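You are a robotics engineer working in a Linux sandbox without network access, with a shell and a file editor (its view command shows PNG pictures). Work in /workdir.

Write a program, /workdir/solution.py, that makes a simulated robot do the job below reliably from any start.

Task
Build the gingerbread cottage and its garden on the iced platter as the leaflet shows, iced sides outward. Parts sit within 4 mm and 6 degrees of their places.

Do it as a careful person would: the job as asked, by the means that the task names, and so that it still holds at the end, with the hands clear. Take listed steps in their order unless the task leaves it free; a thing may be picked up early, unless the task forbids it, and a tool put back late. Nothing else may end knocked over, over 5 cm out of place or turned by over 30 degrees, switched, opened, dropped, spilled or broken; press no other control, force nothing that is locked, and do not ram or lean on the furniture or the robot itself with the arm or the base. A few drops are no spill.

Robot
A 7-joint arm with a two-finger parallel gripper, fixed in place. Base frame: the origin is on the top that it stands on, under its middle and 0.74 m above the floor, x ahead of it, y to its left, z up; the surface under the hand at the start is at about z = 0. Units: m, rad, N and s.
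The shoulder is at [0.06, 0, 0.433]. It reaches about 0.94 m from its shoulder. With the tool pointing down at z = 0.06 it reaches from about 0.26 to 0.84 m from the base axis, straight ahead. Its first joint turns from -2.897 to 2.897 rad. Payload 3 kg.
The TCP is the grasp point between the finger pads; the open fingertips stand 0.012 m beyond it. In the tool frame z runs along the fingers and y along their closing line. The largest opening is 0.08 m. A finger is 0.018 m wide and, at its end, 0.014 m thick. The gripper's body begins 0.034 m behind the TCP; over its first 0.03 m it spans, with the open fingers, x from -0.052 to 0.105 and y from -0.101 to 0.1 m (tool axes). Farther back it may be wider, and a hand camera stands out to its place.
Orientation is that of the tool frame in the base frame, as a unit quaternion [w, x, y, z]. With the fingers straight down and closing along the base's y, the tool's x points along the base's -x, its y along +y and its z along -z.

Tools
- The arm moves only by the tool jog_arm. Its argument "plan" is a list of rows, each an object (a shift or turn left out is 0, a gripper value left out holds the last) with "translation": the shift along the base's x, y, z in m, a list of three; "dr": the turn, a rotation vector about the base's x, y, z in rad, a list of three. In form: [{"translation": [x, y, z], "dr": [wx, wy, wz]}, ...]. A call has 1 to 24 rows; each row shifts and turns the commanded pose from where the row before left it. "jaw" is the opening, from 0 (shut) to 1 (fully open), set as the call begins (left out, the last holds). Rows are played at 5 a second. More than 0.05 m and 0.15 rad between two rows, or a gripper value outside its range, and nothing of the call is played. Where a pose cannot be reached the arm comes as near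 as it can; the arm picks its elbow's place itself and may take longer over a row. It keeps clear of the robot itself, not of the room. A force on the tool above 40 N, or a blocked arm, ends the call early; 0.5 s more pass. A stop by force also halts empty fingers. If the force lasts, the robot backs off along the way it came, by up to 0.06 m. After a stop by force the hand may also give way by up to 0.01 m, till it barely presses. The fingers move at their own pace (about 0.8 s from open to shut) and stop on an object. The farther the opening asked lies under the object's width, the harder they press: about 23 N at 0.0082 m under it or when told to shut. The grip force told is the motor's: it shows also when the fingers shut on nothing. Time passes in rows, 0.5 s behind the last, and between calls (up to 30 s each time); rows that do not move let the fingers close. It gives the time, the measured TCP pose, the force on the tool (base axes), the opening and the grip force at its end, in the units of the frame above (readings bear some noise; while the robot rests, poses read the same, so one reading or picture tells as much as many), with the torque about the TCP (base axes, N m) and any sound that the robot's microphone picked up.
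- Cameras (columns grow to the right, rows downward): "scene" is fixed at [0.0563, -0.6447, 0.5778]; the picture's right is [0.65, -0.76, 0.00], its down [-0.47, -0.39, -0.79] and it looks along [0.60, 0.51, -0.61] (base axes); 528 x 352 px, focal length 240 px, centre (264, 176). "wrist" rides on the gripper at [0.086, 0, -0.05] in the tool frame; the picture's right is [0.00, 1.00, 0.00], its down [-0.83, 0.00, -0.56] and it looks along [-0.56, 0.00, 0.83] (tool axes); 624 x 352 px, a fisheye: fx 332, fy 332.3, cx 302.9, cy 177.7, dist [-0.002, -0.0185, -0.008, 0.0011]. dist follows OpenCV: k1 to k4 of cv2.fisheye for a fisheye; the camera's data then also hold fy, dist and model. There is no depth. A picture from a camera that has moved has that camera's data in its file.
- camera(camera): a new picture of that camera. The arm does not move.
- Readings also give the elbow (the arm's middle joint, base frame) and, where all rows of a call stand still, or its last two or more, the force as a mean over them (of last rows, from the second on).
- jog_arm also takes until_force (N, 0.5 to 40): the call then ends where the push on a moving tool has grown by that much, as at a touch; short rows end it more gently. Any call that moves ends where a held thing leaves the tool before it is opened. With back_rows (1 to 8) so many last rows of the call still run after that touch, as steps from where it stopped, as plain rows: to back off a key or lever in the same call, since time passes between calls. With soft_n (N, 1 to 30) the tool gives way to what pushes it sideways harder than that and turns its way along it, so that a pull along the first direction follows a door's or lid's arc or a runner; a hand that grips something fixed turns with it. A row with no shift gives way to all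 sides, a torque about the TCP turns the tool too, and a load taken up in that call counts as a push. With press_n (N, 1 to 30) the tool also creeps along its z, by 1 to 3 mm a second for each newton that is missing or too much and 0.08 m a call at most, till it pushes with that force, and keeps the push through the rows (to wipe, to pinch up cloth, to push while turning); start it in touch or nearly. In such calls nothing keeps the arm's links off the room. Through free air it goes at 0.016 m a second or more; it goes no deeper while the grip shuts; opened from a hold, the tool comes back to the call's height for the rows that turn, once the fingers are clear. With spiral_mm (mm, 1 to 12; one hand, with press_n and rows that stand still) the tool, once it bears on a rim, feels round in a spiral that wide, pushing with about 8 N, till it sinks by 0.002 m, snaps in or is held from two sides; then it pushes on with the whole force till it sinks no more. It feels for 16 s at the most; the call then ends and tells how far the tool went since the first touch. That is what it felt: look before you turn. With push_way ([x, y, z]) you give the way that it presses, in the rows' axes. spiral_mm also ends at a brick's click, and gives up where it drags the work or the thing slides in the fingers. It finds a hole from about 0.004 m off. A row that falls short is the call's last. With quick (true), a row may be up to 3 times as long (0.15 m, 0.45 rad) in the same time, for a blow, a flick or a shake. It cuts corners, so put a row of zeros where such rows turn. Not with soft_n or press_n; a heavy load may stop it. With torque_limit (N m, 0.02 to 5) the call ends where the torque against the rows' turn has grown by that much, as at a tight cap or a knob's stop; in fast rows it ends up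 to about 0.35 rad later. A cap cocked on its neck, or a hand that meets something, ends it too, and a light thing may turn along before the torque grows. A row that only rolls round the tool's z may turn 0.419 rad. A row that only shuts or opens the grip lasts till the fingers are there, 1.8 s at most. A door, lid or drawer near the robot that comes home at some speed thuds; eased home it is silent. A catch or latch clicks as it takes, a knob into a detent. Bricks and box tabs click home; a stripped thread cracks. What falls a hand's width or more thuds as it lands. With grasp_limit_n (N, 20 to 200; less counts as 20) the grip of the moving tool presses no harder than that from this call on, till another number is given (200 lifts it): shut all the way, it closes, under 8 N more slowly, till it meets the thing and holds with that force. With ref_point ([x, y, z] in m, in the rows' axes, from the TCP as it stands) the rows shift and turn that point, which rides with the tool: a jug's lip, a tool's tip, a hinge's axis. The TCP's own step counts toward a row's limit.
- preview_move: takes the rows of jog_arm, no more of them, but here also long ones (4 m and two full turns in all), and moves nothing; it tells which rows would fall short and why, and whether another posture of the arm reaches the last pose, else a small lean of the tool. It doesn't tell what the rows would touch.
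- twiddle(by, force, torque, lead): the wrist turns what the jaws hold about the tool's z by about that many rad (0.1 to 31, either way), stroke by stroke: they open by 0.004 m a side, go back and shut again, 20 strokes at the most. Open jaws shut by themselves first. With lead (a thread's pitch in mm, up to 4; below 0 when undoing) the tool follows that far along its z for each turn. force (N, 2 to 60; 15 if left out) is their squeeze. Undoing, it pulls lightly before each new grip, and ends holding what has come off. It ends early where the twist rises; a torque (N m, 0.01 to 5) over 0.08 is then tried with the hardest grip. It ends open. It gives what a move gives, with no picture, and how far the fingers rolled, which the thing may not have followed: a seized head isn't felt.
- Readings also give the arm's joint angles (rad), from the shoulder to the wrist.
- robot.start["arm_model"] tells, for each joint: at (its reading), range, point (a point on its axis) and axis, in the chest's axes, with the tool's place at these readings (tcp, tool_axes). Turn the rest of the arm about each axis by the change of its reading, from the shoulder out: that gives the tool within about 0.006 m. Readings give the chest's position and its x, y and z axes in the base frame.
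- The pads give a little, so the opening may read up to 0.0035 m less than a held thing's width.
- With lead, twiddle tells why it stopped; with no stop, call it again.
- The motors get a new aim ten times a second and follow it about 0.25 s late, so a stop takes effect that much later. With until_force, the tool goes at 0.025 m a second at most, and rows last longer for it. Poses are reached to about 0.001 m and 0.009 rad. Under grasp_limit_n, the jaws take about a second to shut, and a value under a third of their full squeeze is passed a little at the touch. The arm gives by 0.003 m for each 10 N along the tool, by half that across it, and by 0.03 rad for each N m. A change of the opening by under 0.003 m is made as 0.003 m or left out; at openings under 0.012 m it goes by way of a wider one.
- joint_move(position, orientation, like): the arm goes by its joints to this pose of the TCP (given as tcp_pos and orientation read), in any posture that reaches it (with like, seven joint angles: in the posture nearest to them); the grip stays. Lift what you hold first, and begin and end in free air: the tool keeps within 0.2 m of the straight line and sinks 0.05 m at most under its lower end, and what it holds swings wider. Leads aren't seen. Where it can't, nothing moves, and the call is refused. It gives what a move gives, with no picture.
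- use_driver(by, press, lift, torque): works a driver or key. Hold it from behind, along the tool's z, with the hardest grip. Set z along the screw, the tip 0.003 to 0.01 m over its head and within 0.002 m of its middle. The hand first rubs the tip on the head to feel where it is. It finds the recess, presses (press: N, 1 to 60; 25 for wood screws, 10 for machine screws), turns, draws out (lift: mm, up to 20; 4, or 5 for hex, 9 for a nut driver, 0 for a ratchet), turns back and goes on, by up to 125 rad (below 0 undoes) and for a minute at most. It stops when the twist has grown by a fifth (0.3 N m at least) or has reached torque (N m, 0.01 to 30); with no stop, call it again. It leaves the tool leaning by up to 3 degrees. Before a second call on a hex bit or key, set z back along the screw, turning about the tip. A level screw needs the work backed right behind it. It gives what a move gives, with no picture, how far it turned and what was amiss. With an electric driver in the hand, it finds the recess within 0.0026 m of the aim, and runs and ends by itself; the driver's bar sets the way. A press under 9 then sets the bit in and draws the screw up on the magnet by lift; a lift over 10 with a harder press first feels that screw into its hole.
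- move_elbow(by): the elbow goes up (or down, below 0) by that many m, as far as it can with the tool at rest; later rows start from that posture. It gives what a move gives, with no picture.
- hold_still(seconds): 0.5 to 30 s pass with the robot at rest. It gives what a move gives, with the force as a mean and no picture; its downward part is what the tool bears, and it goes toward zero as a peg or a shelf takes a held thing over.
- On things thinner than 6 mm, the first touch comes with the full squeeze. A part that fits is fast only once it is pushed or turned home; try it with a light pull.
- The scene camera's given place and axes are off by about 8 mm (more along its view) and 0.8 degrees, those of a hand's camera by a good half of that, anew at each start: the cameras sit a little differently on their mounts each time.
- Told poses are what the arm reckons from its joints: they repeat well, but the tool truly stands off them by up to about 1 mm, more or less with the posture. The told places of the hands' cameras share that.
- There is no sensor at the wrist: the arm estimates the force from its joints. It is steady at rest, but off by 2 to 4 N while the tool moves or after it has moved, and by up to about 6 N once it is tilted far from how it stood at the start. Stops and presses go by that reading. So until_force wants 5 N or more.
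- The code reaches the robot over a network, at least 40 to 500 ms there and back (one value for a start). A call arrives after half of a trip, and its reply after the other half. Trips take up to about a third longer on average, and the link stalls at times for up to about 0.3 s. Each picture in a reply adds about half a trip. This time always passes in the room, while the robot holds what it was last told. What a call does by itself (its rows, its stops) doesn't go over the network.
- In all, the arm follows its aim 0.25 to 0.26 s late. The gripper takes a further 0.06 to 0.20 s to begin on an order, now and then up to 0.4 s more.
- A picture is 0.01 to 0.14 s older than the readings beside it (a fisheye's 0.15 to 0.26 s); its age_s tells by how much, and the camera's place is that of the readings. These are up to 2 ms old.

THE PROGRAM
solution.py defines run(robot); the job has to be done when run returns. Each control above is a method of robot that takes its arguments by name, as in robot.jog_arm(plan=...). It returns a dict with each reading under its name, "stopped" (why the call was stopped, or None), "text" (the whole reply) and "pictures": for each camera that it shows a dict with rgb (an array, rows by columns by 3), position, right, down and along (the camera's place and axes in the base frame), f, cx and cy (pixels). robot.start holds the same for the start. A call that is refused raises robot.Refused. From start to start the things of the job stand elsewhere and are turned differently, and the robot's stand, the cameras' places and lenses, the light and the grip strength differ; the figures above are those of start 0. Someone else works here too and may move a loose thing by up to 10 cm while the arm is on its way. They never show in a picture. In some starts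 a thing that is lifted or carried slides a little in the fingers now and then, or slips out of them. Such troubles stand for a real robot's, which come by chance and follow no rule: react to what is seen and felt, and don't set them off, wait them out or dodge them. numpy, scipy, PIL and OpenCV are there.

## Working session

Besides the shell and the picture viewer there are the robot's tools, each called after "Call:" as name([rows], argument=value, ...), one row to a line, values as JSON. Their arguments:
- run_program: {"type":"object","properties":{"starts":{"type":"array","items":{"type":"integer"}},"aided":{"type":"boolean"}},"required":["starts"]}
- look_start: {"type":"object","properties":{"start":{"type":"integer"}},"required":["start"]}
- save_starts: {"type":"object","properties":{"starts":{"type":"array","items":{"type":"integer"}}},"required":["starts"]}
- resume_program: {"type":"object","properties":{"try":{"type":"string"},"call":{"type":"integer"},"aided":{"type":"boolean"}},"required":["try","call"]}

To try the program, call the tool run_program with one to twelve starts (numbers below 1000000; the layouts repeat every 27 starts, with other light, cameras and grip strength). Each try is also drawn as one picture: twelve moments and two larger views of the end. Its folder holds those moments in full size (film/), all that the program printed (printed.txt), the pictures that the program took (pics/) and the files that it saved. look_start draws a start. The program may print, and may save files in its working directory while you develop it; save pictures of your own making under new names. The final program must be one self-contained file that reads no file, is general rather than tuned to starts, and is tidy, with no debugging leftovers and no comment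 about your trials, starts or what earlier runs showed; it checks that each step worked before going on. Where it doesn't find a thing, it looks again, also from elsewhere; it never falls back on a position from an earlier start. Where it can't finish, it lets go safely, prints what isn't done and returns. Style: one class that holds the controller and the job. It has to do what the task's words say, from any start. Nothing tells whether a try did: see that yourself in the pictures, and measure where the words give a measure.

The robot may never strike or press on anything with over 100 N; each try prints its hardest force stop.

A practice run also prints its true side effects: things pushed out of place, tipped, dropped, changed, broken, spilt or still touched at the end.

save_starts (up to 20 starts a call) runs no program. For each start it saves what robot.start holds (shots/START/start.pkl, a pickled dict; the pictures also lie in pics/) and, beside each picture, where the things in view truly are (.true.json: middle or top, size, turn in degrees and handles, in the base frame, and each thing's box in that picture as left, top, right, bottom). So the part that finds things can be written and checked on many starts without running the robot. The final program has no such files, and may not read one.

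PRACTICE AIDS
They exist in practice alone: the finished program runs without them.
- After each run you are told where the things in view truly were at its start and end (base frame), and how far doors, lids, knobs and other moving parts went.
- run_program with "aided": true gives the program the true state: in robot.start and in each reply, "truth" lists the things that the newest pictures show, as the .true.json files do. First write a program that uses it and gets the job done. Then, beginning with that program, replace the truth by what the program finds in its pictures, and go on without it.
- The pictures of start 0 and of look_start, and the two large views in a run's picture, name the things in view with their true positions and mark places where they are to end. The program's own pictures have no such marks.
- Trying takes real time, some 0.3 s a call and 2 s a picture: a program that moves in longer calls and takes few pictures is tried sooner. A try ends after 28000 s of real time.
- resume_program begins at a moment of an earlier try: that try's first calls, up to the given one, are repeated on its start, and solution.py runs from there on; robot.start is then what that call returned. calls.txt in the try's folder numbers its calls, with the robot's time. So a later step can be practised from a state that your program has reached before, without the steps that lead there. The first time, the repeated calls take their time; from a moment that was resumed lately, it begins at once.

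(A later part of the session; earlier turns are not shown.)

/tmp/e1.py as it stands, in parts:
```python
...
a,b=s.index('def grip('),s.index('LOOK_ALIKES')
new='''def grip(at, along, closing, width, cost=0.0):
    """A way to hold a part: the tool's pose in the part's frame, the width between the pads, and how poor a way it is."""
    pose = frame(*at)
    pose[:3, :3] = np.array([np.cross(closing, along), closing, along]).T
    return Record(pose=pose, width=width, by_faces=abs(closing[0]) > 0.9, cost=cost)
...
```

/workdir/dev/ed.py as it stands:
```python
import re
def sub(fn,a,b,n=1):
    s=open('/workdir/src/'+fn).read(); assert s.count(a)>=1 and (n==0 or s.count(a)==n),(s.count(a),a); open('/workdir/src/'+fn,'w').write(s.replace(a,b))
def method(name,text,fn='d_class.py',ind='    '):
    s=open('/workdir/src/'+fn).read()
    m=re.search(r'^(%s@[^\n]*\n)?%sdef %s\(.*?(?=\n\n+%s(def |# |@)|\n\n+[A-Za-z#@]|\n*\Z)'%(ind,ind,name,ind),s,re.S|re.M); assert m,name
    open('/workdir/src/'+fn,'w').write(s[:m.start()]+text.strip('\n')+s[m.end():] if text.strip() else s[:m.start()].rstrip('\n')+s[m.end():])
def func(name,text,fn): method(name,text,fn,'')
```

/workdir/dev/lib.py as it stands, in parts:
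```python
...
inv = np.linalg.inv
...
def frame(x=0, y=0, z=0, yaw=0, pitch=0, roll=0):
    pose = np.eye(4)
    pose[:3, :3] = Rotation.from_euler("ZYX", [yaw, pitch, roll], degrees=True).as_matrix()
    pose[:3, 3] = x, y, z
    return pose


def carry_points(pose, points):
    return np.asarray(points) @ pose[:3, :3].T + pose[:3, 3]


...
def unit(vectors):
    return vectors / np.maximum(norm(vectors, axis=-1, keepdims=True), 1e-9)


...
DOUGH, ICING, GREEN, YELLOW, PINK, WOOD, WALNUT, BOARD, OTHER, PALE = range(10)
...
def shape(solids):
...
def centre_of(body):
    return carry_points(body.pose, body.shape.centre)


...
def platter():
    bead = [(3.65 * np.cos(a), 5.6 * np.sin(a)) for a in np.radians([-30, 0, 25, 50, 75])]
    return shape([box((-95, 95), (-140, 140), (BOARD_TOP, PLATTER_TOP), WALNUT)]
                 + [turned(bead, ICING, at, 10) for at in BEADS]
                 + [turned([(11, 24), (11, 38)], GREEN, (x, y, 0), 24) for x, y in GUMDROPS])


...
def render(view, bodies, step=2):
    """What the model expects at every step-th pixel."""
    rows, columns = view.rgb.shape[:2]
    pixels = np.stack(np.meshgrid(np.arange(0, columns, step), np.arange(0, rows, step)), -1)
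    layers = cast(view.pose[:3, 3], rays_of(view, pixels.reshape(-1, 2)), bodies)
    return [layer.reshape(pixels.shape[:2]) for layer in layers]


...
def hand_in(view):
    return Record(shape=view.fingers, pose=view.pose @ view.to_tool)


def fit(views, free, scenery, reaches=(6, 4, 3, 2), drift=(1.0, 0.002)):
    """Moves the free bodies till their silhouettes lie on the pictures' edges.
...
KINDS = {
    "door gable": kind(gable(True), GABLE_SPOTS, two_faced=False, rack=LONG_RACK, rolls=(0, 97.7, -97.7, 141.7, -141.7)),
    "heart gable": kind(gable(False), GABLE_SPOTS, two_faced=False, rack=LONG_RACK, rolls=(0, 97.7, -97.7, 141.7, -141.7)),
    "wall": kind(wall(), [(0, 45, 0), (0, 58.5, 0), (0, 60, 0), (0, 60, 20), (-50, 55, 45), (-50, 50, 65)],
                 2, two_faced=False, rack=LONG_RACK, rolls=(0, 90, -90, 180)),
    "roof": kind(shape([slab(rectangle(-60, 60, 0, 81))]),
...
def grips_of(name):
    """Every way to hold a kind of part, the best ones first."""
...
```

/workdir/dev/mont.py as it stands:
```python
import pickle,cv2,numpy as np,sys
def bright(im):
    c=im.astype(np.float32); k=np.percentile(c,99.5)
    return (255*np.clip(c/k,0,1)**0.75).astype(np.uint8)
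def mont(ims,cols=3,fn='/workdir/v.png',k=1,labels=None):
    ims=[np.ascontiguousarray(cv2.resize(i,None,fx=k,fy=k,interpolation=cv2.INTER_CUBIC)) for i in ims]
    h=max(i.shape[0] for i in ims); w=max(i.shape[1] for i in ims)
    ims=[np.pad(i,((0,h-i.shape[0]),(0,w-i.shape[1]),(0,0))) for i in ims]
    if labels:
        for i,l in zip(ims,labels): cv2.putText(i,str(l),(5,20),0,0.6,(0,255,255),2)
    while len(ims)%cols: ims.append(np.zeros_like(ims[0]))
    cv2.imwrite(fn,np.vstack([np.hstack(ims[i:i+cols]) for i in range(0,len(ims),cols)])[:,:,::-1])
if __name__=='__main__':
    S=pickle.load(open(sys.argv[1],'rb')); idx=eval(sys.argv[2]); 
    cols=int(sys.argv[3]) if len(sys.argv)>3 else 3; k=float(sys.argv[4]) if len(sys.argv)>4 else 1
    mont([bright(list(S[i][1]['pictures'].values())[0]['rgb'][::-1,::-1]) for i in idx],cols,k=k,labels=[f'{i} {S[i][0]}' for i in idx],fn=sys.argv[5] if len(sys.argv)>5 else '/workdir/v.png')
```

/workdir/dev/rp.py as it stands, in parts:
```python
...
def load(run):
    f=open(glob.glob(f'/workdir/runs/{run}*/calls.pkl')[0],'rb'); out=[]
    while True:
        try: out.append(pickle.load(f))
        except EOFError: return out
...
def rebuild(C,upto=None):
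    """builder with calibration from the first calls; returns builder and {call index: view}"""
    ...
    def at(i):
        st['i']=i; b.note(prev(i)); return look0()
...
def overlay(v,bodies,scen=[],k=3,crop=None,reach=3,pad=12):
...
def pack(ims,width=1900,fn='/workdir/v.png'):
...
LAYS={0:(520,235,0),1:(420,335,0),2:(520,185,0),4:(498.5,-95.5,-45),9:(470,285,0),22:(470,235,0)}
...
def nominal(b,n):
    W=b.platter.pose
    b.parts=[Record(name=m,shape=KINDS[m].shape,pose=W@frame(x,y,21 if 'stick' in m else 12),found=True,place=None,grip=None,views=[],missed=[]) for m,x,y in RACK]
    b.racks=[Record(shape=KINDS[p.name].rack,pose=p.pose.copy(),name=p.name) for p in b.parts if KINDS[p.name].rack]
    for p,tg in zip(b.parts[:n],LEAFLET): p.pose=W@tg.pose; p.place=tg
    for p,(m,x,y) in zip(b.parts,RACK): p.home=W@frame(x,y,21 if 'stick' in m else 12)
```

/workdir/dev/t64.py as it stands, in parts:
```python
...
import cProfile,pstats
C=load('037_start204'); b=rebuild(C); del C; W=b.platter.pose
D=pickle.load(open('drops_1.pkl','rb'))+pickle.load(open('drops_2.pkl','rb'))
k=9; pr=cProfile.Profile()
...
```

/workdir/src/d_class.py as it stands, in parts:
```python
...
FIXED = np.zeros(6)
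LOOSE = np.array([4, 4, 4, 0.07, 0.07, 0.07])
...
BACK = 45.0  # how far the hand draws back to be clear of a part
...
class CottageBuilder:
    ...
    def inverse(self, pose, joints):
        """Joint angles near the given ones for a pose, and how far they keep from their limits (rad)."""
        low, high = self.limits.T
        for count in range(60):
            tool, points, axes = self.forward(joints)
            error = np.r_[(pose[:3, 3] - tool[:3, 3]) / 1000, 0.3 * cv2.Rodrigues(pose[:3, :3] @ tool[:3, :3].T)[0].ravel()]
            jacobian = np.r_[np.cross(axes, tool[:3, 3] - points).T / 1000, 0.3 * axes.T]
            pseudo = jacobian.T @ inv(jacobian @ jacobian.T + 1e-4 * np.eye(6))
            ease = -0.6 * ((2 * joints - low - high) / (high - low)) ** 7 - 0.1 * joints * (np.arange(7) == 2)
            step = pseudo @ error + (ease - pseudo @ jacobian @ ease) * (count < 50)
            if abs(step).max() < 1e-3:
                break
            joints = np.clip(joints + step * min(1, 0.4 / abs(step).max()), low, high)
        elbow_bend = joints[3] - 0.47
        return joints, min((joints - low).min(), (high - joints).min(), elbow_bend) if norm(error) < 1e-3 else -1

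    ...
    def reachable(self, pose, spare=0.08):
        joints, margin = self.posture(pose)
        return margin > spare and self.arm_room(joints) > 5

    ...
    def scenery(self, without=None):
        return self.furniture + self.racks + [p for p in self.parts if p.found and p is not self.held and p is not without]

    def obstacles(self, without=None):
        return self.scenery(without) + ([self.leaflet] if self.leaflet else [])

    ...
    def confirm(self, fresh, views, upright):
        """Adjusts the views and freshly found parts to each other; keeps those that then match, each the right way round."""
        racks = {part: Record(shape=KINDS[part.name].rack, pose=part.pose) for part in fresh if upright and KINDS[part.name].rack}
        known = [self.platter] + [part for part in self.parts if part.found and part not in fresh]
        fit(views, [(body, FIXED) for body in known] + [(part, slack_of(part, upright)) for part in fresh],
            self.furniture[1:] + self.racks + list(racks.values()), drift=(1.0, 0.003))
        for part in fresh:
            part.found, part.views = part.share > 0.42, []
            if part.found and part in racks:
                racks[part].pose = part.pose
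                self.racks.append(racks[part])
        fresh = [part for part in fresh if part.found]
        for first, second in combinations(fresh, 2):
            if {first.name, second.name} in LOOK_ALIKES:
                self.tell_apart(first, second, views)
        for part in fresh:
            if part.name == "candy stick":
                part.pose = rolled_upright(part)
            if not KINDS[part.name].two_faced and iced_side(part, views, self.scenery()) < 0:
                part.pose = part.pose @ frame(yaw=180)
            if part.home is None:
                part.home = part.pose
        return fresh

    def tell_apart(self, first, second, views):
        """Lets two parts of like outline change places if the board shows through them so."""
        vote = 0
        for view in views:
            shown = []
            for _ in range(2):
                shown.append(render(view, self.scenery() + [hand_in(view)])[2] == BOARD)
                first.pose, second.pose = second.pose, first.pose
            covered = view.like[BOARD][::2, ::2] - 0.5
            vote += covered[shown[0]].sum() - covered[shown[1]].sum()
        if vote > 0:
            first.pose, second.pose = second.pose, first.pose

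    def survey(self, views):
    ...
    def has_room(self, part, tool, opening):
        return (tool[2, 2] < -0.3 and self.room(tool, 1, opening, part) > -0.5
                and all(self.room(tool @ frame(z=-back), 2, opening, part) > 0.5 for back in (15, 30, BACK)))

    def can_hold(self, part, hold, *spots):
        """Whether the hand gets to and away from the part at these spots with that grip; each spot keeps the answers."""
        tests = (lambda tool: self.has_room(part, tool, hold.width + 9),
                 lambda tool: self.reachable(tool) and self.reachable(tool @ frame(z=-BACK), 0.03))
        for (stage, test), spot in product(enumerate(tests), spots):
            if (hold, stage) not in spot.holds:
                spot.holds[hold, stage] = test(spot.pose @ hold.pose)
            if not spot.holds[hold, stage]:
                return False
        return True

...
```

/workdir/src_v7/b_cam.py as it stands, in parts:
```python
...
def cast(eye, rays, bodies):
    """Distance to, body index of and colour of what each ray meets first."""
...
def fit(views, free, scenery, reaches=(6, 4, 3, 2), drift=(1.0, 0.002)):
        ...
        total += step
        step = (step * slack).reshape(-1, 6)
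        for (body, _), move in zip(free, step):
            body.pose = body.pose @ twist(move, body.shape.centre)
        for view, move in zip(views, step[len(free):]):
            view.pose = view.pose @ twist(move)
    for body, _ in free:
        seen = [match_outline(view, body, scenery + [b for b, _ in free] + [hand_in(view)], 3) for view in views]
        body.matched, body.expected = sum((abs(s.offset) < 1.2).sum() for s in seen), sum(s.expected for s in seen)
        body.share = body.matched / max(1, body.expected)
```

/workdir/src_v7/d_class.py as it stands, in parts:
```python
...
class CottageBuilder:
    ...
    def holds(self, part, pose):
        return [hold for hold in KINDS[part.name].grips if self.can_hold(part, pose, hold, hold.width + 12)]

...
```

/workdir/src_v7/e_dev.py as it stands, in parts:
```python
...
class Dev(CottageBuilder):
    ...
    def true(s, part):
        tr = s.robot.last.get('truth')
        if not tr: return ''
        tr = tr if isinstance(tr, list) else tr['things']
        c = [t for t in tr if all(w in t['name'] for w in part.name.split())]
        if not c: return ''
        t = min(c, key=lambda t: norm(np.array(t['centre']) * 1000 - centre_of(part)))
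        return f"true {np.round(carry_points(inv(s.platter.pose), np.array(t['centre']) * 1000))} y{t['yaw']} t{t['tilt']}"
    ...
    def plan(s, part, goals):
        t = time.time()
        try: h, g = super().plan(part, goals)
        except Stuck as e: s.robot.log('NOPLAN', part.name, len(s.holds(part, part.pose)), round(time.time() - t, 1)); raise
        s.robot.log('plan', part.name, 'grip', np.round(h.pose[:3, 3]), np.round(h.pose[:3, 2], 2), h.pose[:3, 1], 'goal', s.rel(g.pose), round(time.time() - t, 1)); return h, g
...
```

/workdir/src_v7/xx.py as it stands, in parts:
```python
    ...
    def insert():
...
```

```bash
cd /workdir; sed -n '/DROPPING/,$p' runs/037_start202/log.txt | cut -c1-230 | head -20; cat dev/c1.txt dev/c2.txt
```

```text
[312 616] DROPPING arched tree 30 42 [-44.5 133.6 134.4   0.1  -0.2 157.7]
[313 618] STOP jog_arm  [-0.4, 1.7, -2.2] ['heard: thud']
[314 620] TROUBLE Dropped('it slipped from the fingers')
[314 620] LOST arched tree
[342 658]  meas forked tree [-40.1 100.6  23.3   0.2   0.5   0.5] d [-0.  0. -0. -0.  0.  0.] 89 0.22 arm [ 0.1 -0.2  0.1] true [-19.  99.  63.] y-90.0 t32
[342 658] REVIEW door:0.71/79 hear:0.43/118 wall:0.82/45 wall:0.00/0 roof:0.80/202 roof:0.00/0 cand:0.69/64 fork:0.22/398!LOST!OFF arch:0.55/221!LOST fenc:0.74/218 fenc:0.85/279 yell:0.78/198 pink:0.54/160
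[343 662]  found forked tree [-134.6  132.9   20.1    9.1   79.2   -8.5] 524 0.73 true [-19.  99.  63.] y-90.0 t32
[343 662]  found arched tree [ -42.4   99.5   26.3  -49.5    0.2 -173. ] 760 0.71 true [-92. 123.  28.] y-101.0 t80
[343 662] recognise 5 False 9.6
[360 695]  found arched tree [-42.2  99.5  26.4  -0.   31.8   0.1] 1569 0.73 true [-92. 123.  28.] y-101.0 t80
[360 695]  found forked tree [-134.4  133.1   20.1  109.7  -13.   132.1] 1015 0.7 true [-19.  99.  63.] y-90.0 t32
[360 695] recognise 10 False 14.8
[360 695] plan arched tree grip [  0. -16.  64.] [ 0.  0. -1.] [1. 0. 0.] goal [-85.3 210.4  12.   -0.   -0.  179.7] 0.8
[364 717]  meas arched tree [-41.7  96.4  25.8  -2.6  31.6   1. ] d [ 0.8 -3.1 -0.3 -2.7 -0.2  0.2] 125 0.5 arm [0.1 0.1 0.2] true [-92. 123.  28.] y-101.0 t80
[369 728]  GRIPF 29.2 6.4 true [-92. 123.  28.] y-101.0 t80
[375 742]  release [-85.1 211.5  13.5   0.    0.  179.3] arm [ 0.1 -1.1  0. ] 6 0.29 true [-92. 123.  28.] y-101.0 t80
[389 762]  meas arched tree [ -84.3  208.5   11.5    2.4    0.4 -179.7] d [-0.9  3.  -2.  -0.3  1.5  0.9] 176 0.49 arm [-1.  -1.  -0.4] true [-92. 123.  28.] y-101.0 t80
[389 762] NOPLAN forked tree 0 2.4
[389 762] TROUBLE Stuck('no grip takes the forked tree to its place')
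[389 762] NOPLAN forked tree 0 1.7
9 fence fail 0 {'rBrRfG': 13, 'rRfG': 3, '': 2, 'fRfRfRfG': 1, 'fG': 1} 521
11 yellow lollipop fail 4 {'X0': 3, 'rG': 2, 'rBrG': 13, 'off': 1, 'X+': 1} 119
2 wall fail 3 {'X0': 3, 'rBrRfG': 5, 'rRfG': 7, 'fG': 5} 145
0 door gable fail 3 {'rRfG': 8, '': 1, 'rG': 4, 'rBrRfG': 1, 'X0': 3, 'rBrG': 2, 'fG': 1} 24
7 forked tree fail 2 {'rBrG': 12, 'rG': 1, 'fG': 4, 'X0': 2, 'rRfG': 1} 101
FAILS 480X0 489X+ 496X0 498X0 40X0 56X0 57X0 8X0 11X0 12X0 404X0 417X0
12 pink lollipop fail 4 {'rBrRfG': 9, 'fG': 2, 'rBrG': 5, 'X0': 4} 158
10 fence fail 3 {'fG': 7, '': 2, 'rG': 3, 'rBrRfG': 4, 'X0': 3, 'rRfRfRfG': 1} 346
6 candy stick fail 3 {'fG': 13, '': 3, 'X0': 3, 'off': 1} 6
3 wall fail 4 {'X0': 4, 'rRfG': 9, 'rRfRfG': 2, 'rBrRfG': 2, '': 1, 'fG': 2} 188
1 heart gable fail 7 {'X0': 7, 'rBrRfG': 11, 'fG': 1, 'rRfG': 1} 52
8 arched tree fail 5 {'rBrG': 9, 'fG': 3, 'X0': 5, 'rG': 3} 99
FAILS 247X0 253X0 256X0 259X0 206X0 207X0 216X0 122X0 132X0 137X0 320X0 324X0 332X0 335X0 280X0 285X0 289X0 290X0 291X0 294X0 296X0 162X0 164X0 165X0 170X0 171X0
```

```bash
cd /workdir/dev; sh ../src/mk.sh >/dev/null 2>&1; cat ../src/mk.sh; cat > t65.py <<'E'
from rp import *
C=load('037_start217'); b=rebuild(C); del C; W=b.platter.pose; nominal(b,1); b.opening=25; p=b.parts[1]
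print(b.limits)
for h in KINDS[p.name].grips:
    for back in (0,45,90):
        T=p.pose@h.pose@frame(z=-back); heading=np.arctan2(T[1,3],T[0,3]-60)
        print(h.pose[:3,3],h.pose[:3,1],back,T[:3,3].round(),[ (j.round(1),round(m,2)) for j,m in (b.inverse(T,np.array([heading,0.3,0,2,0,0.8,r])) for r in (-2.6,-.8,1)) if m>0])
E
OMP_NUM_THREADS=1 python3 t65.py | cut -c1-260 | head -32
```

```text
cd /workdir/src; cat a_head.py b_cam.py c_kit.py c_search.py d_class.py > ../dev/lib.py; cat ../dev/lib.py ${1:-e_dev.py} $2 > ../solution.py; python3 -c "import ast;ast.parse(open('/workdir/solution.py').read())"
[[-2.86  2.86]
 [-1.73  1.73]
 [-2.86  2.86]
 [ 0.1   3.04]
 [-2.86  2.86]
 [-0.58  3.12]
 [-3.65  2.08]]
[ 0.  0. 92.] [1. 0. 0.] 0 [334.  51. 104.] [(array([-0.2,  0.4,  0.6,  2.8,  1.3, -0.2,  0.7]), np.float64(0.19)), (array([-0.2,  0.4,  0.6,  2.8,  1.3, -0.2,  0.7]), np.float64(0.19))]
[ 0.  0. 92.] [1. 0. 0.] 45 [334.  50. 149.] [(array([-1.4,  0.5,  1.2,  2.9, -1.5,  0.4, -3.5]), np.float64(0.13)), (array([ 1. ,  0.1, -0.5,  3. ,  1. ,  0.1,  1. ]), np.float64(0.07)), (array([ 1. ,  0.1, -0.5,  3. ,  1. ,  0.1,  1. ]), np.float64(0.07))]
[ 0.  0. 92.] [1. 0. 0.] 90 [334.  50. 194.] [(array([ 1.3, -1. , -1.6,  3. , -1.5,  1. , -3.6]), np.float64(0.03))]
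[ 0.  0. 92.] [-1.  0.  0.] 0 [334.  51. 104.] [(array([ 0.1,  0.3,  0.1,  3. ,  0.2, -0.2, -1.5]), np.float64(0.05)), (array([ 0.2,  0.3, -0. ,  3. , -0. , -0.2, -1.4]), np.float64(0.04)), (array([ 0.4,  0.4, -0.5,  2.9, -1. , -0.2, -0.5]), np.float64(0.15))]
[ 0.  0. 92.] [-1.  0.  0.] 45 [334.  50. 149.] [(array([ 0.6,  0.1, -0.2,  3. ,  0.8,  0. , -1.9]), np.float64(0.03)), (array([-0.1,  0.1,  0.1,  3. , -0.6,  0. , -1. ]), np.float64(0.01)), (array([-0.3,  0.1,  0.3,  3. , -0.9,  0. , -0.8]), np.float64(0.04))
[ 0.  0. 92.] [-1.  0.  0.] 90 [334.  50. 194.] []
[ 0.  0. 98.] [1. 0. 0.] 0 [334.  51. 110.] [(array([-0.7,  0.6,  0.3,  2.6, -2.2, -0.2, -2.9]), np.float64(0.38)), (array([0.2, 0.3, 0. , 2.8, 1.7, 0.3, 0.1]), np.float64(0.23)), (array([0.2, 0.3, 0. , 2.8, 1.7, 0.3, 0.1]), np.float64(0.23))]
[ 0.  0. 98.] [1. 0. 0.] 45 [334.  35. 152.] [(array([ 0.2,  0.1, -0. ,  2.9,  1.3,  0.4,  0.4]), np.float64(0.11)), (array([ 0.2,  0.1, -0. ,  2.9,  1.3,  0.4,  0.4]), np.float64(0.11))]
[ 0.  0. 98.] [1. 0. 0.] 90 [334.  20. 194.] [(array([-0.1, -0.2,  0.1,  3. ,  1. ,  0.4,  0.7]), np.float64(0.02)), (array([-0.1, -0.2,  0.1,  3. ,  1. ,  0.4,  0.7]), np.float64(0.02))]
[ 0.  0. 98.] [-1.  0.  0.] 0 [334.  51. 110.] [(array([ 0.2,  0.3, -0. ,  2.8,  1.7,  0.3, -3. ]), np.float64(0.23)), (array([ 0.2,  0.3,  0. ,  2.8,  1.7,  0.3, -3. ]), np.float64(0.23)), (array([ 0.2,  0.3,  0.1,  2.8,  1.7,  0.3, -3. ]), np.float64(0.23))]
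[ 0.  0. 98.] [-1.  0.  0.] 45 [334.  35. 152.] [(array([ 0.2,  0.1,  0. ,  2.9,  1.3,  0.4, -2.7]), np.float64(0.11)), (array([ 0.2,  0.1,  0. ,  2.9,  1.3,  0.4, -2.7]), np.float64(0.11)), (array([ 0.1,  0.1,  0. ,  2.9,  1.3,  0.4, -2.7]), np.float64(0.11))
[ 0.  0. 98.] [-1.  0.  0.] 90 [334.  20. 194.] [(array([-0.1, -0.2,  0.1,  3. ,  1. ,  0.4, -2.4]), np.float64(0.02)), (array([-0.1, -0.2,  0.1,  3. ,  1. ,  0.4, -2.4]), np.float64(0.02)), (array([-0.1, -0.2,  0.1,  3. ,  1. ,  0.4, -2.4]), np.float64(0.02))
[ 0.  0. 98.] [1. 0. 0.] 0 [334.  51. 110.] [(array([-0.1,  0.3,  0.2,  2.8, -1.4,  0.4, -3.2]), np.float64(0.23)), (array([ 1.7,  0.7, -0.8,  2.8,  1.2,  0.3,  1.2]), np.float64(0.21)), (array([ 1.7,  0.7, -0.8,  2.8,  1.2,  0.3,  1.2]), np.float64(0.21))]
[ 0.  0. 98.] [1. 0. 0.] 45 [334.  66. 152.] [(array([-0.1,  0.1,  0.4,  2.9, -1. ,  0.4, -3.5]), np.float64(0.14)), (array([ 2. ,  0.7, -1.2,  2.9,  1.1,  0.5,  1.3]), np.float64(0.15)), (array([ 2. ,  0.7, -1.2,  2.9,  1.1,  0.5,  1.3]), np.float64(0.15))]
[ 0.  0. 98.] [1. 0. 0.] 90 [334.  81. 194.] [(array([ 1.2, -0.2, -0.9,  2.9, -0.9,  0.6, -3.6]), np.float64(0.04)), (array([-0.8, -1. ,  1.7,  2.9,  1.1,  0.8,  1.3]), np.float64(0.14)), (array([-0.8, -1. ,  1.7,  2.9,  1.2,  0.9,  1.3]), np.float64(0.15))]
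[ 0.  0. 98.] [-1.  0.  0.] 0 [334.  51. 110.] [(array([ 0.1,  0.3,  0. ,  2.8, -1.3,  0.4, -0.1]), np.float64(0.22)), (array([ 0.1,  0.3,  0. ,  2.8, -1.3,  0.4, -0.1]), np.float64(0.22)), (array([ 0.1,  0.3,  0. ,  2.8, -1.3,  0.4, -0.1]), np.float64(0.22))]
[ 0.  0. 98.] [-1.  0.  0.] 45 [334.  66. 152.] [(array([ 0.2,  0.1,  0. ,  2.9, -1. ,  0.4, -0.4]), np.float64(0.13)), (array([ 0.2,  0.1,  0. ,  2.9, -1. ,  0.4, -0.4]), np.float64(0.13)), (array([ 0.2,  0.1,  0.1,  2.9, -1. ,  0.4, -0.4]), np.float64(0.13))
[ 0.  0. 98.] [-1.  0.  0.] 90 [334.  81. 194.] [(array([ 0.4, -0.1, -0.1,  2.9, -0.7,  0.5, -0.6]), np.float64(0.09)), (array([ 0.4, -0.1, -0.1,  2.9, -0.7,  0.5, -0.6]), np.float64(0.09)), (array([ 0.4, -0.1, -0.1,  2.9, -0.7,  0.5, -0.6]), np.float64(0.09))
[  0. -10.  90.] [1. 0. 0.] 0 [334.  41. 102.] [(array([-0.1,  0.4, -0. ,  2.8,  1.5,  0.7,  0. ]), np.float64(0.26)), (array([-0.1,  0.4,  0. ,  2.8,  1.5,  0.7,  0. ]), np.float64(0.26))]
[  0. -10.  90.] [1. 0. 0.] 45 [334.  12. 136.] [(array([-0.1,  0.2, -0.1,  2.8,  1.3,  0.7,  0.1]), np.float64(0.21)), (array([-0.2,  0.2, -0. ,  2.8,  1.3,  0.7,  0.1]), np.float64(0.21))]
[  0. -10.  90.] [1. 0. 0.] 90 [334. -17. 171.] [(array([-0.3,  0.1, -0. ,  2.9,  1. ,  0.8,  0.3]), np.float64(0.17)), (array([-0.3,  0.1, -0. ,  2.9,  1. ,  0.8,  0.3]), np.float64(0.17))]
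[  0. -10.  90.] [-1.  0.  0.] 0 [334.  41. 102.] [(array([-0.2,  0.4,  0.1,  2.8,  1.5,  0.7, -3.1]), np.float64(0.26)), (array([-0.2,  0.4,  0.1,  2.8,  1.4,  0.7, -3.1]), np.float64(0.26)), (array([-0.3,  0.4,  0.2,  2.8,  1.4,  0.6, -3.1]), np.float64(0.26
[  0. -10.  90.] [-1.  0.  0.] 45 [334.  12. 136.] [(array([-0.2,  0.2,  0. ,  2.8,  1.2,  0.7, -3. ]), np.float64(0.21)), (array([-0.3,  0.2,  0.1,  2.8,  1.2,  0.7, -3. ]), np.float64(0.21)), (array([-0.3,  0.2,  0.1,  2.8,  1.2,  0.7, -3. ]), np.float64(0.2
[  0. -10.  90.] [-1.  0.  0.] 90 [334. -17. 171.] [(array([-0.3,  0.1, -0. ,  2.9,  1. ,  0.8, -2.9]), np.float64(0.17)), (array([-0.4,  0.1,  0. ,  2.9,  1. ,  0.8, -2.9]), np.float64(0.17)), (array([-0.4,  0.1,  0. ,  2.9,  1. ,  0.8, -2.9]), np.float64(0.1
[ 0. 10. 90.] [1. 0. 0.] 0 [334.  61. 102.] [(array([ 0.1,  0.4,  0.3,  2.7, -1.2,  0.8, -3.2]), np.float64(0.34)), (array([ 2.1,  1.2, -0.9,  2.7,  1.1,  0.7,  1.6]), np.float64(0.33)), (array([ 2.1,  1.2, -0.9,  2.7,  1.1,  0.7,  1.6]), np.float64(0.33))]
```

```bash
cd /workdir/dev; cat > t66.py <<'E'
from rp import *
C=load('037_start202'); b=rebuild(C); W=b.platter.pose; nominal(b,7); b.opening=25
idx=[i for i in b.cams if 314<i<=360]; print(idx)
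idx=idx[:5]+idx[-5:]
V=[b.at(i) for i in idx]
def P(x):
    M=frame(*x[:3]); M[:3,:3]=Rotation.from_rotvec(np.radians(x[3:])).as_matrix(); return W@M
A,B=P([-42.2,99.5,26.4,0,31.8,.1]),P([-134.4,133.1,20.1,109.7,-13,132.1])
f,a=b.parts[7:9]; f.pose,a.pose=A,B
fit(V,[(p,FIXED) for p in [b.platter]+b.parts[:7]]+[(f,LOOSE),(a,LOOSE)],b.furniture[1:]+b.racks)
print(f.matched,f.share,a.matched,a.share)
pack([overlay(v,[f,a],b.furniture+b.parts[:7],k=3) for v in V[:8]])
f.pose,a.pose=a.pose,f.pose
fit(V,[(f,FIXED),(a,FIXED)],b.furniture+b.parts[:7],())
print(f.matched,f.share,a.matched,a.share)
f.pose,a.pose=a.pose,f.pose
for v in V:
    sh=[]
    for _ in range(2):
        sh.append(render(v,b.scenery()+[hand_in(v)])[2]); f.pose,a.pose=a.pose,f.pose
    out=[]
    for bg,key in((BOARD,BOARD),(WALNUT,DOUGH),(OTHER,DOUGH)):
        cov=v.like[key][::2,::2]-.5
        out.append([(int(m.sum()),round(float(cov[m].mean()),2) if m.any() else 0) for m in ((sh[0]==bg)&(sh[1]==DOUGH),(sh[1]==bg)&(sh[0]==DOUGH))])
    print(out)
E
OMP_NUM_THREADS=1 python3 t66.py
```

```text
[320, 323, 325, 328, 332, 336, 338, 342, 347, 351, 353, 356, 360]
1027 0.7117117117117117 1562 0.7295656235404017
1222 0.6055500495540139 735 0.4672600127145582
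[[(38, 0.01), (0, 0)], [(70, -0.38), (121, 0.49)], [(27, -0.48), (0, 0)]]
[[(64, -0.02), (0, 0)], [(72, -0.22), (158, 0.22)], [(24, -0.43), (0, 0)]]
[[(46, 0.21), (0, 0)], [(86, -0.39), (140, 0.48)], [(34, -0.46), (0, 0)]]
[[(24, 0.48), (0, 0)], [(18, -0.14), (86, 0.25)], [(34, -0.46), (0, 0)]]
[[(16, 0.48), (0, 0)], [(1, 0.26), (34, 0.39)], [(15, -0.5), (0, 0)]]
[[(30, 0.42), (0, 0)], [(48, -0.19), (106, 0.48)], [(36, -0.5), (0, 0)]]
[[(41, -0.17), (0, 0)], [(75, -0.4), (126, 0.49)], [(26, -0.5), (0, 0)]]
[[(57, 0.15), (0, 0)], [(110, -0.45), (178, 0.46)], [(41, -0.41), (0, 0)]]
[[(34, 0.25), (0, 0)], [(39, -0.38), (82, 0.43)], [(23, -0.5), (0, 0)]]
[[(51, 0.19), (0, 0)], [(58, -0.33), (115, 0.19)], [(15, -0.48), (0, 0)]]
```

View /workdir/v.png

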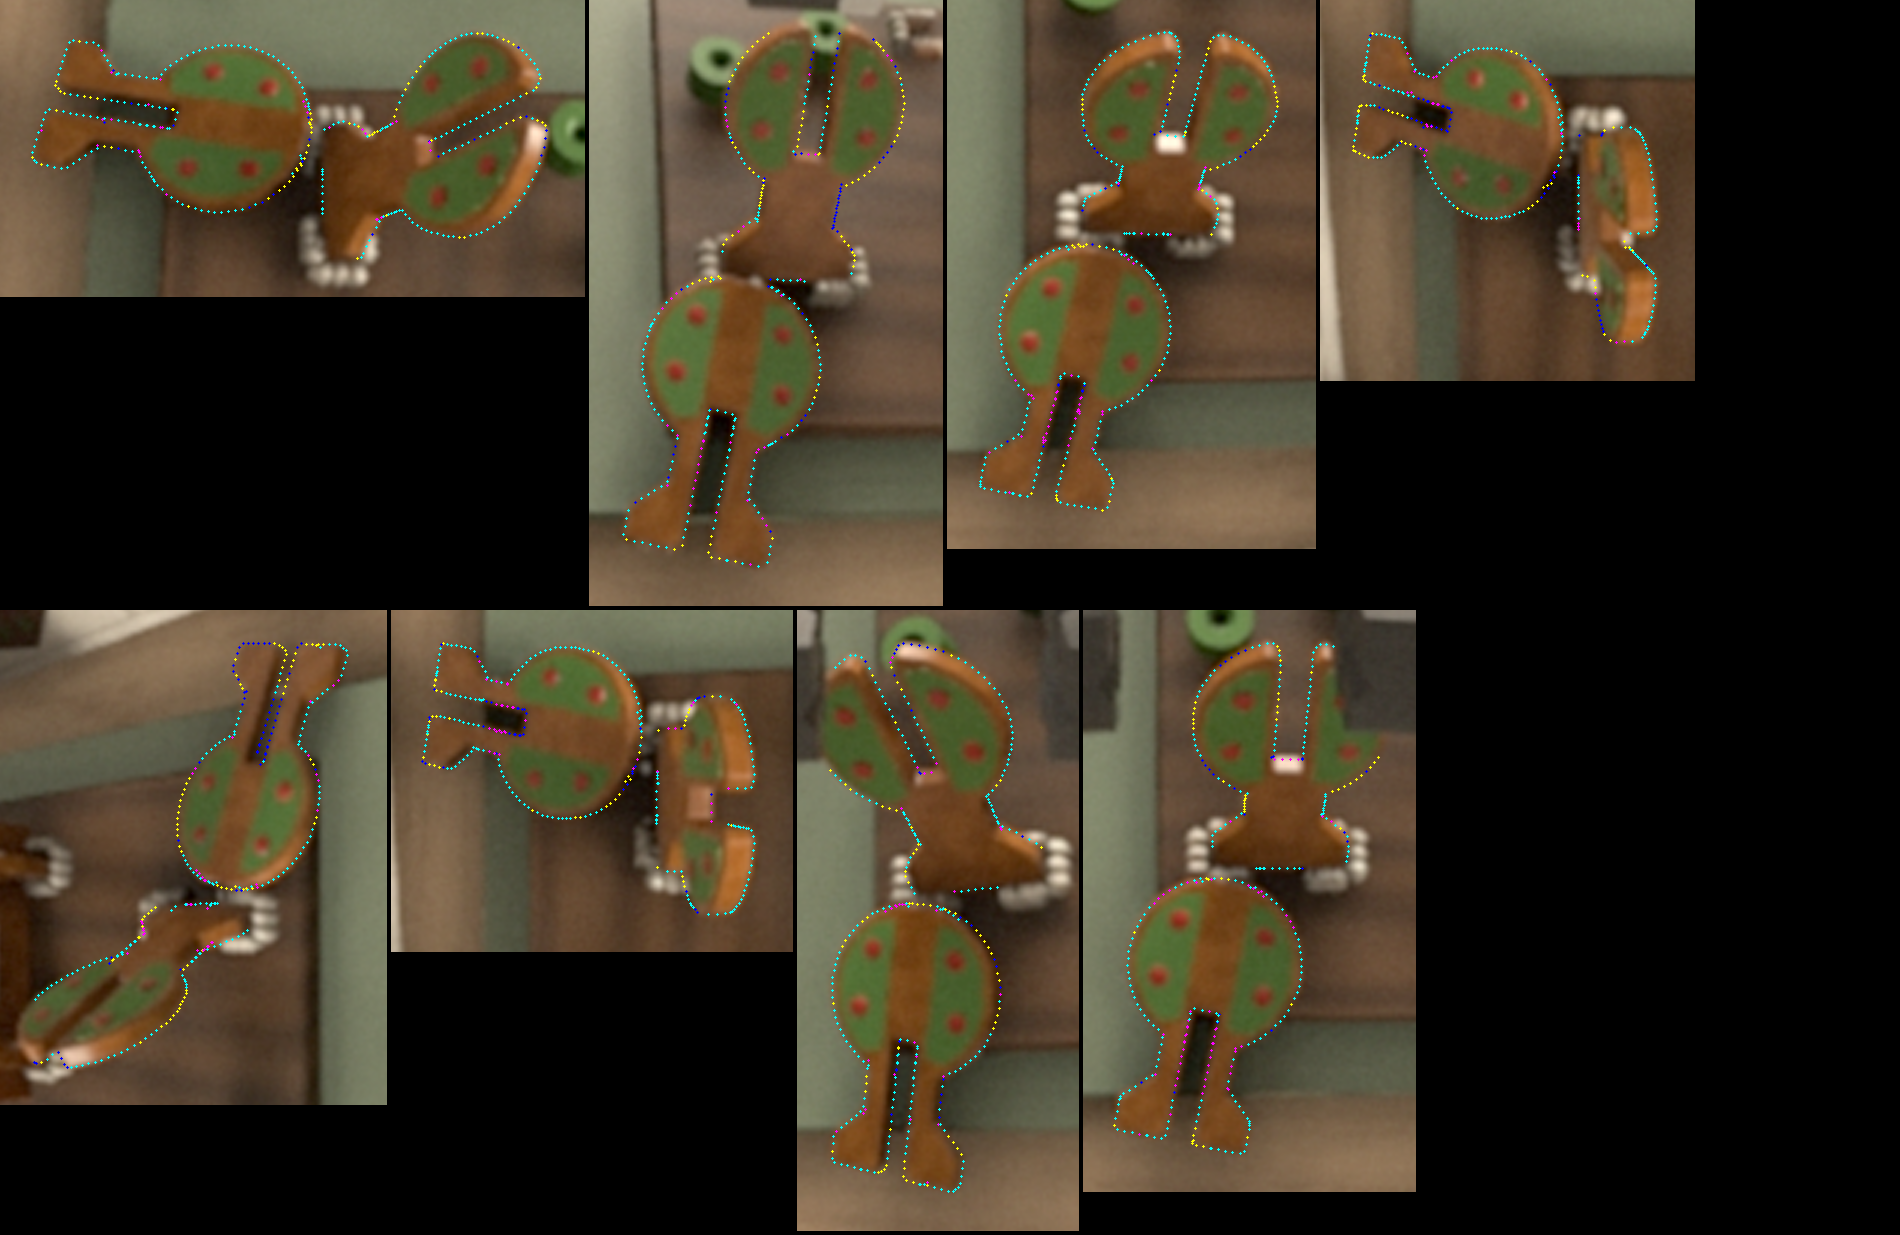

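```bash
cd /workdir; cp -r src src_v8; cat > /tmp/e1.py <<'E'
import sys; sys.path.insert(0,'/workdir/dev')
from ed import *
D='d_class.py'
sub('e_dev.py',"part.name, len(s.holds(part, part.pose)), round","part.name, round")
method('tell_apart','''
    def tell_apart(self, first, second, views):
        """Lets two parts of like outline change places if the ground shows through them so."""
        vote = 0
        for view, sign in product(views, (1, -1)):
            shown = render(view, self.scenery() + [hand_in(view)])[2]
            first.pose, second.pose = second.pose, first.pose
            open_here = np.isin(shown, (BOARD, WALNUT, OTHER)) & (render(view, self.scenery() + [hand_in(view)])[2] == DOUGH)
            covered = np.where(shown == BOARD, view.like[BOARD][::2, ::2], view.like[DOUGH][::2, ::2]) - 0.5
            vote += sign * covered[open_here].sum()
        if vote > 0:
            first.pose, second.pose = second.pose, first.pose
''')
sub(D,'''        elbow_bend = joints[3] - 0.47
        return joints, min((joints - low).min(), (high - joints).min(), elbow_bend) if''','''        elbow_bend, elbow_swing = joints[3] - 0.47, 1 - abs(joints[2])
        return joints, min((joints - low).min(), (high - joints).min(), elbow_bend, elbow_swing) if''')
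sub(D,"self.reachable(tool @ frame(z=-BACK), 0.03))","self.reachable(tool @ frame(z=-BACK), 0.05))")
sub('b_cam.py',"sum((abs(s.offset) < 1.2).sum() for s in seen)","sum((abs(s.offset) < np.maximum(1.2, 0.6 * s.scale)).sum() for s in seen)")
E
python3 /tmp/e1.py; sh src/mk.sh; cd dev; cat > t67.py <<'E'
# draw the cases without a grip
import sys
from rp import *
C=load('037_start204'); b=rebuild(C); v0=b.cal[0]; del C; W=b.platter.pose
D=pickle.load(open('drops_1.pkl','rb'))+pickle.load(open('drops_2.pkl','rb')); ims=[]
COL=np.array([(170,100,40),(240,240,240),(60,160,60),(240,220,60),(240,120,170),(200,170,120),(70,45,30),(120,150,120),(150,150,160),(240,240,240)],float)
for n in map(int,sys.argv[1].split(',')):
    k,M,share,sp=D[n]; nominal(b,k); p=b.parts[k]; p.pose=W@M; c=centre_of(p); b.opening=20
    eye=c+np.array([90,-60,260.]); al=unit(c-eye); ri=unit(np.cross(al,[-1,0,0])); dn=np.cross(al,ri)
    g=np.stack(np.meshgrid(np.linspace(-.45,.45,200),np.linspace(-.45,.45,200)),-1).reshape(-1,2)
    rays=unit(al+g[:,:1]*ri+g[:,1:]*dn); bodies=b.obstacles(); d,o,col=cast(eye,rays,bodies); d=np.minimum(d,900).reshape(200,200)
    im=COL[col].reshape(200,200,3); im[(o==[i for i,x in enumerate(bodies) if x is p][0]).reshape(200,200)]=(255,60,60)
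    e=np.abs(cv2.Laplacian(d,cv2.CV_64F)); im*=np.clip(1-e/2,.3,1)[...,None]
    im=np.ascontiguousarray(im.astype(np.uint8)); cv2.putText(im,f'{n}',(2,14),0,.5,(0,0,255),2); ims.append(im)
    room=sum(b.has_room(p,p.pose@h.pose,h.width+9) for h in grips_of(p.name))
    print(n,p.name,carry_points(M,p.shape.centre).round(),'tilt',round(np.degrees(np.arccos(abs(M[2,0])))),'room',room)
pack(ims,1640)
E
OMP_NUM_THREADS=1 python3 t67.py 8,11,12,40,56,57,122,132,137,162,164,165,170,171,206,207,216,247,253,256,259,280,285,289,290,291,294,296,320,324,332,335,404,417,480,489,496,498
```

```text
8 door gable [ -44. -222.   53.] tilt 35 room 0
11 door gable [ -55. -193.   24.] tilt 9 room 0
12 door gable [ -52. -220.   59.] tilt 39 room 0
40 wall [ 25. 194.  27.] tilt 16 room 0
56 wall [-30. 180.  39.] tilt 27 room 0
57 wall [-38. 217.  21.] tilt 9 room 0
122 candy stick [70. -7. 34.] tilt 89 room 0
132 candy stick [40. -4. 30.] tilt 75 room 0
137 candy stick [47. 63. 29.] tilt 52 room 0
162 arched tree [-104.  107.   23.] tilt 24 room 0
164 arched tree [-29.  75.  40.] tilt 22 room 0
165 arched tree [-125.  244.   25.] tilt 22 room 0
170 arched tree [-100.  173.   21.] tilt 12 room 0
171 arched tree [-92. 153.  22.] tilt 15 room 0
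206 fence [ 57. -74.  28.] tilt 0 room 0
207 fence [ 57. -95.  28.] tilt 1 room 0
216 fence [ 51. -79.  31.] tilt 9 room 0
247 pink lollipop [102. 266.  15.] tilt 1 room 0
253 pink lollipop [ 31. 193.  18.] tilt 25 room 0
256 pink lollipop [16. 82. 27.] tilt 0 room 0
259 pink lollipop [ 80. 281.  20.] tilt 64 room 4
280 heart gable [ -33. -105.   35.] tilt 5 room 0
285 heart gable [-108.  -48.   36.] tilt 8 room 0
289 heart gable [-81. -92.  32.] tilt 5 room 0
290 heart gable [-107.  -43.   34.] tilt 6 room 0
291 heart gable [-89. -57.  29.] tilt 10 room 0
294 heart gable [-109.  -37.   41.] tilt 13 room 0
296 heart gable [-73. -94.  28.] tilt 2 room 2
320 wall [-27. -74.  38.] tilt 18 room 0
324 wall [ 37. 185.  29.] tilt 24 room 0
332 wall [ 43. 140.  33.] tilt 30 room 0
335 wall [-90. 119.  28.] tilt 9 room 0
404 forked tree [-107.  159.   21.] tilt 26 room 0
417 forked tree [-84.  59.  28.] tilt 0 room 0
480 yellow lollipop [ 7. 55. 27.] tilt 0 room 0
489 yellow lollipop [159.  -6.  20.] tilt 90 room 21
496 yellow lollipop [ 26. 149.  15.] tilt 1 room 0
498 yellow lollipop [ 44. 298.  18.] tilt 26 room 0
```

View /workdir/v.png

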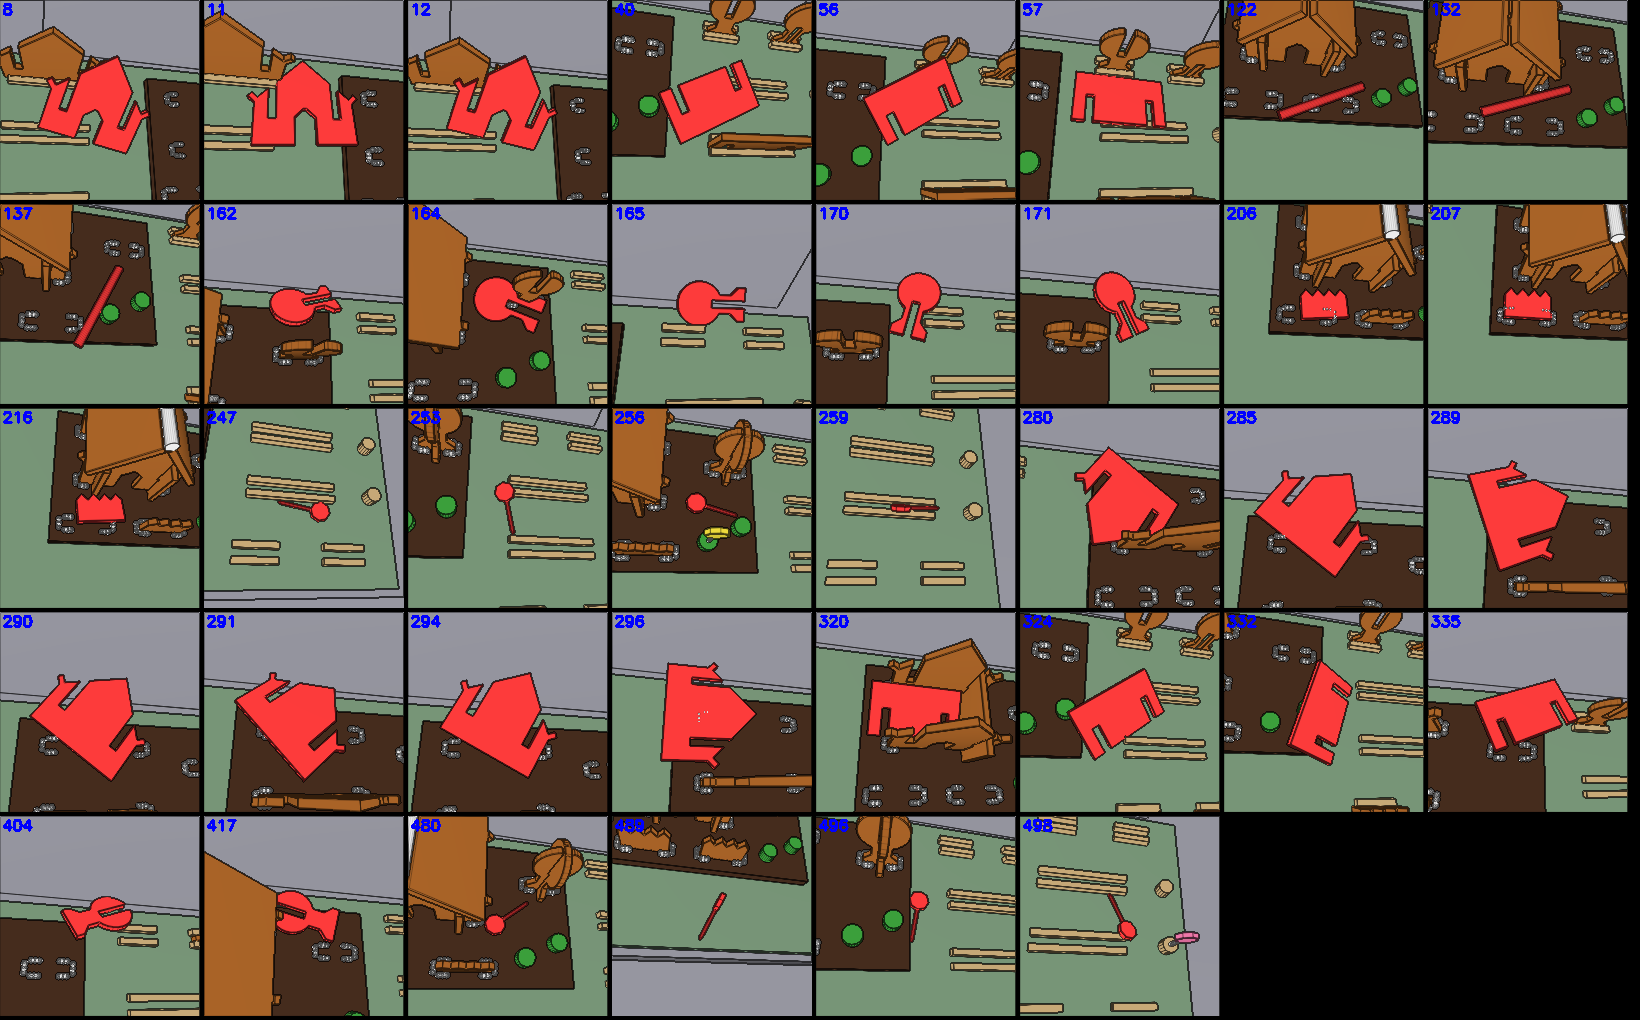

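```bash
cd /workdir/dev; cat > t68.py <<'E'
from rp import *
import json
seen=set()
for d in sorted(glob.glob('/workdir/shots/*')):
    n=int(d.split('/')[-1]); x,y,a=LAYS[n%27]; W=frame(x,y,0,a)
    for f in glob.glob(d+'/**/*scene*.true.json',recursive=True):
        T=json.load(open(f)); T=T if isinstance(T,list) else T['things']
        for t in T:
            if not any(w in t['name'] for w in ('gable','wall','roof','tree','fence','lolli','stick','platter')):
                key=(t['name'],tuple(carry_points(inv(W),np.array(t.get('centre',t.get('top')))*1000).round()),tuple(t['size']),round(t['yaw']-a))
                print(n,(x,y,a),key,t.get('tilt')) if key not in seen else 0; seen.add(key)
E
python3 t68.py | sed 's/np.float64//g' | head -50; ls ../shots | head -40 | tr '\n' ' '; ls ../runs/037_start204 ../runs/037_start204/film | head -40 | tr '\n' ' '
```

```text
0 (520, 235, 0) ('gingerbread cottage leaflet', ((-269.0), (-17.0), (133.0)), (0.42, 0.193, 0.265), 85) 0
0 (520, 235, 0) ('green pastry board', ((40.0), (0.0), (14.0)), (0.78, 0.32, 0.028), 90) 0
1 (420, 335, 0) ('gingerbread cottage leaflet', ((-264.0), (112.0), (133.0)), (0.42, 0.193, 0.265), 89) 0
0 1 10 11 12 13 14 15 16 17 18 19 2 20 21 22 23 24 25 26 27 28 29 3 30 31 32 33 34 35 36 37 38 39 4 5 6 7 8 9 ../runs/037_start204: calls.pkl calls.txt film film.png log.txt pics printed.txt solution.py  ../runs/037_start204/film: 00_0s.png 01_40s.png 02_78s.png 03_150s.png 04_218s.png 05_308s.png 06_388s.png 07_537s.png 08_744s.png 09_918s.png 10_1074s.png 11_1193s.png Traceback (most recent call last):
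  File "/workdir/dev/t68.py", line 10, in <module>
    key=(t['name'],tuple(carry_points(inv(W),np.array(t.get('centre',t.get('top')))*1000).round()),tuple(t['size']),round(t['yaw']-a))
                                                                                                         ~^^^^^^^^
KeyError: 'size'
```

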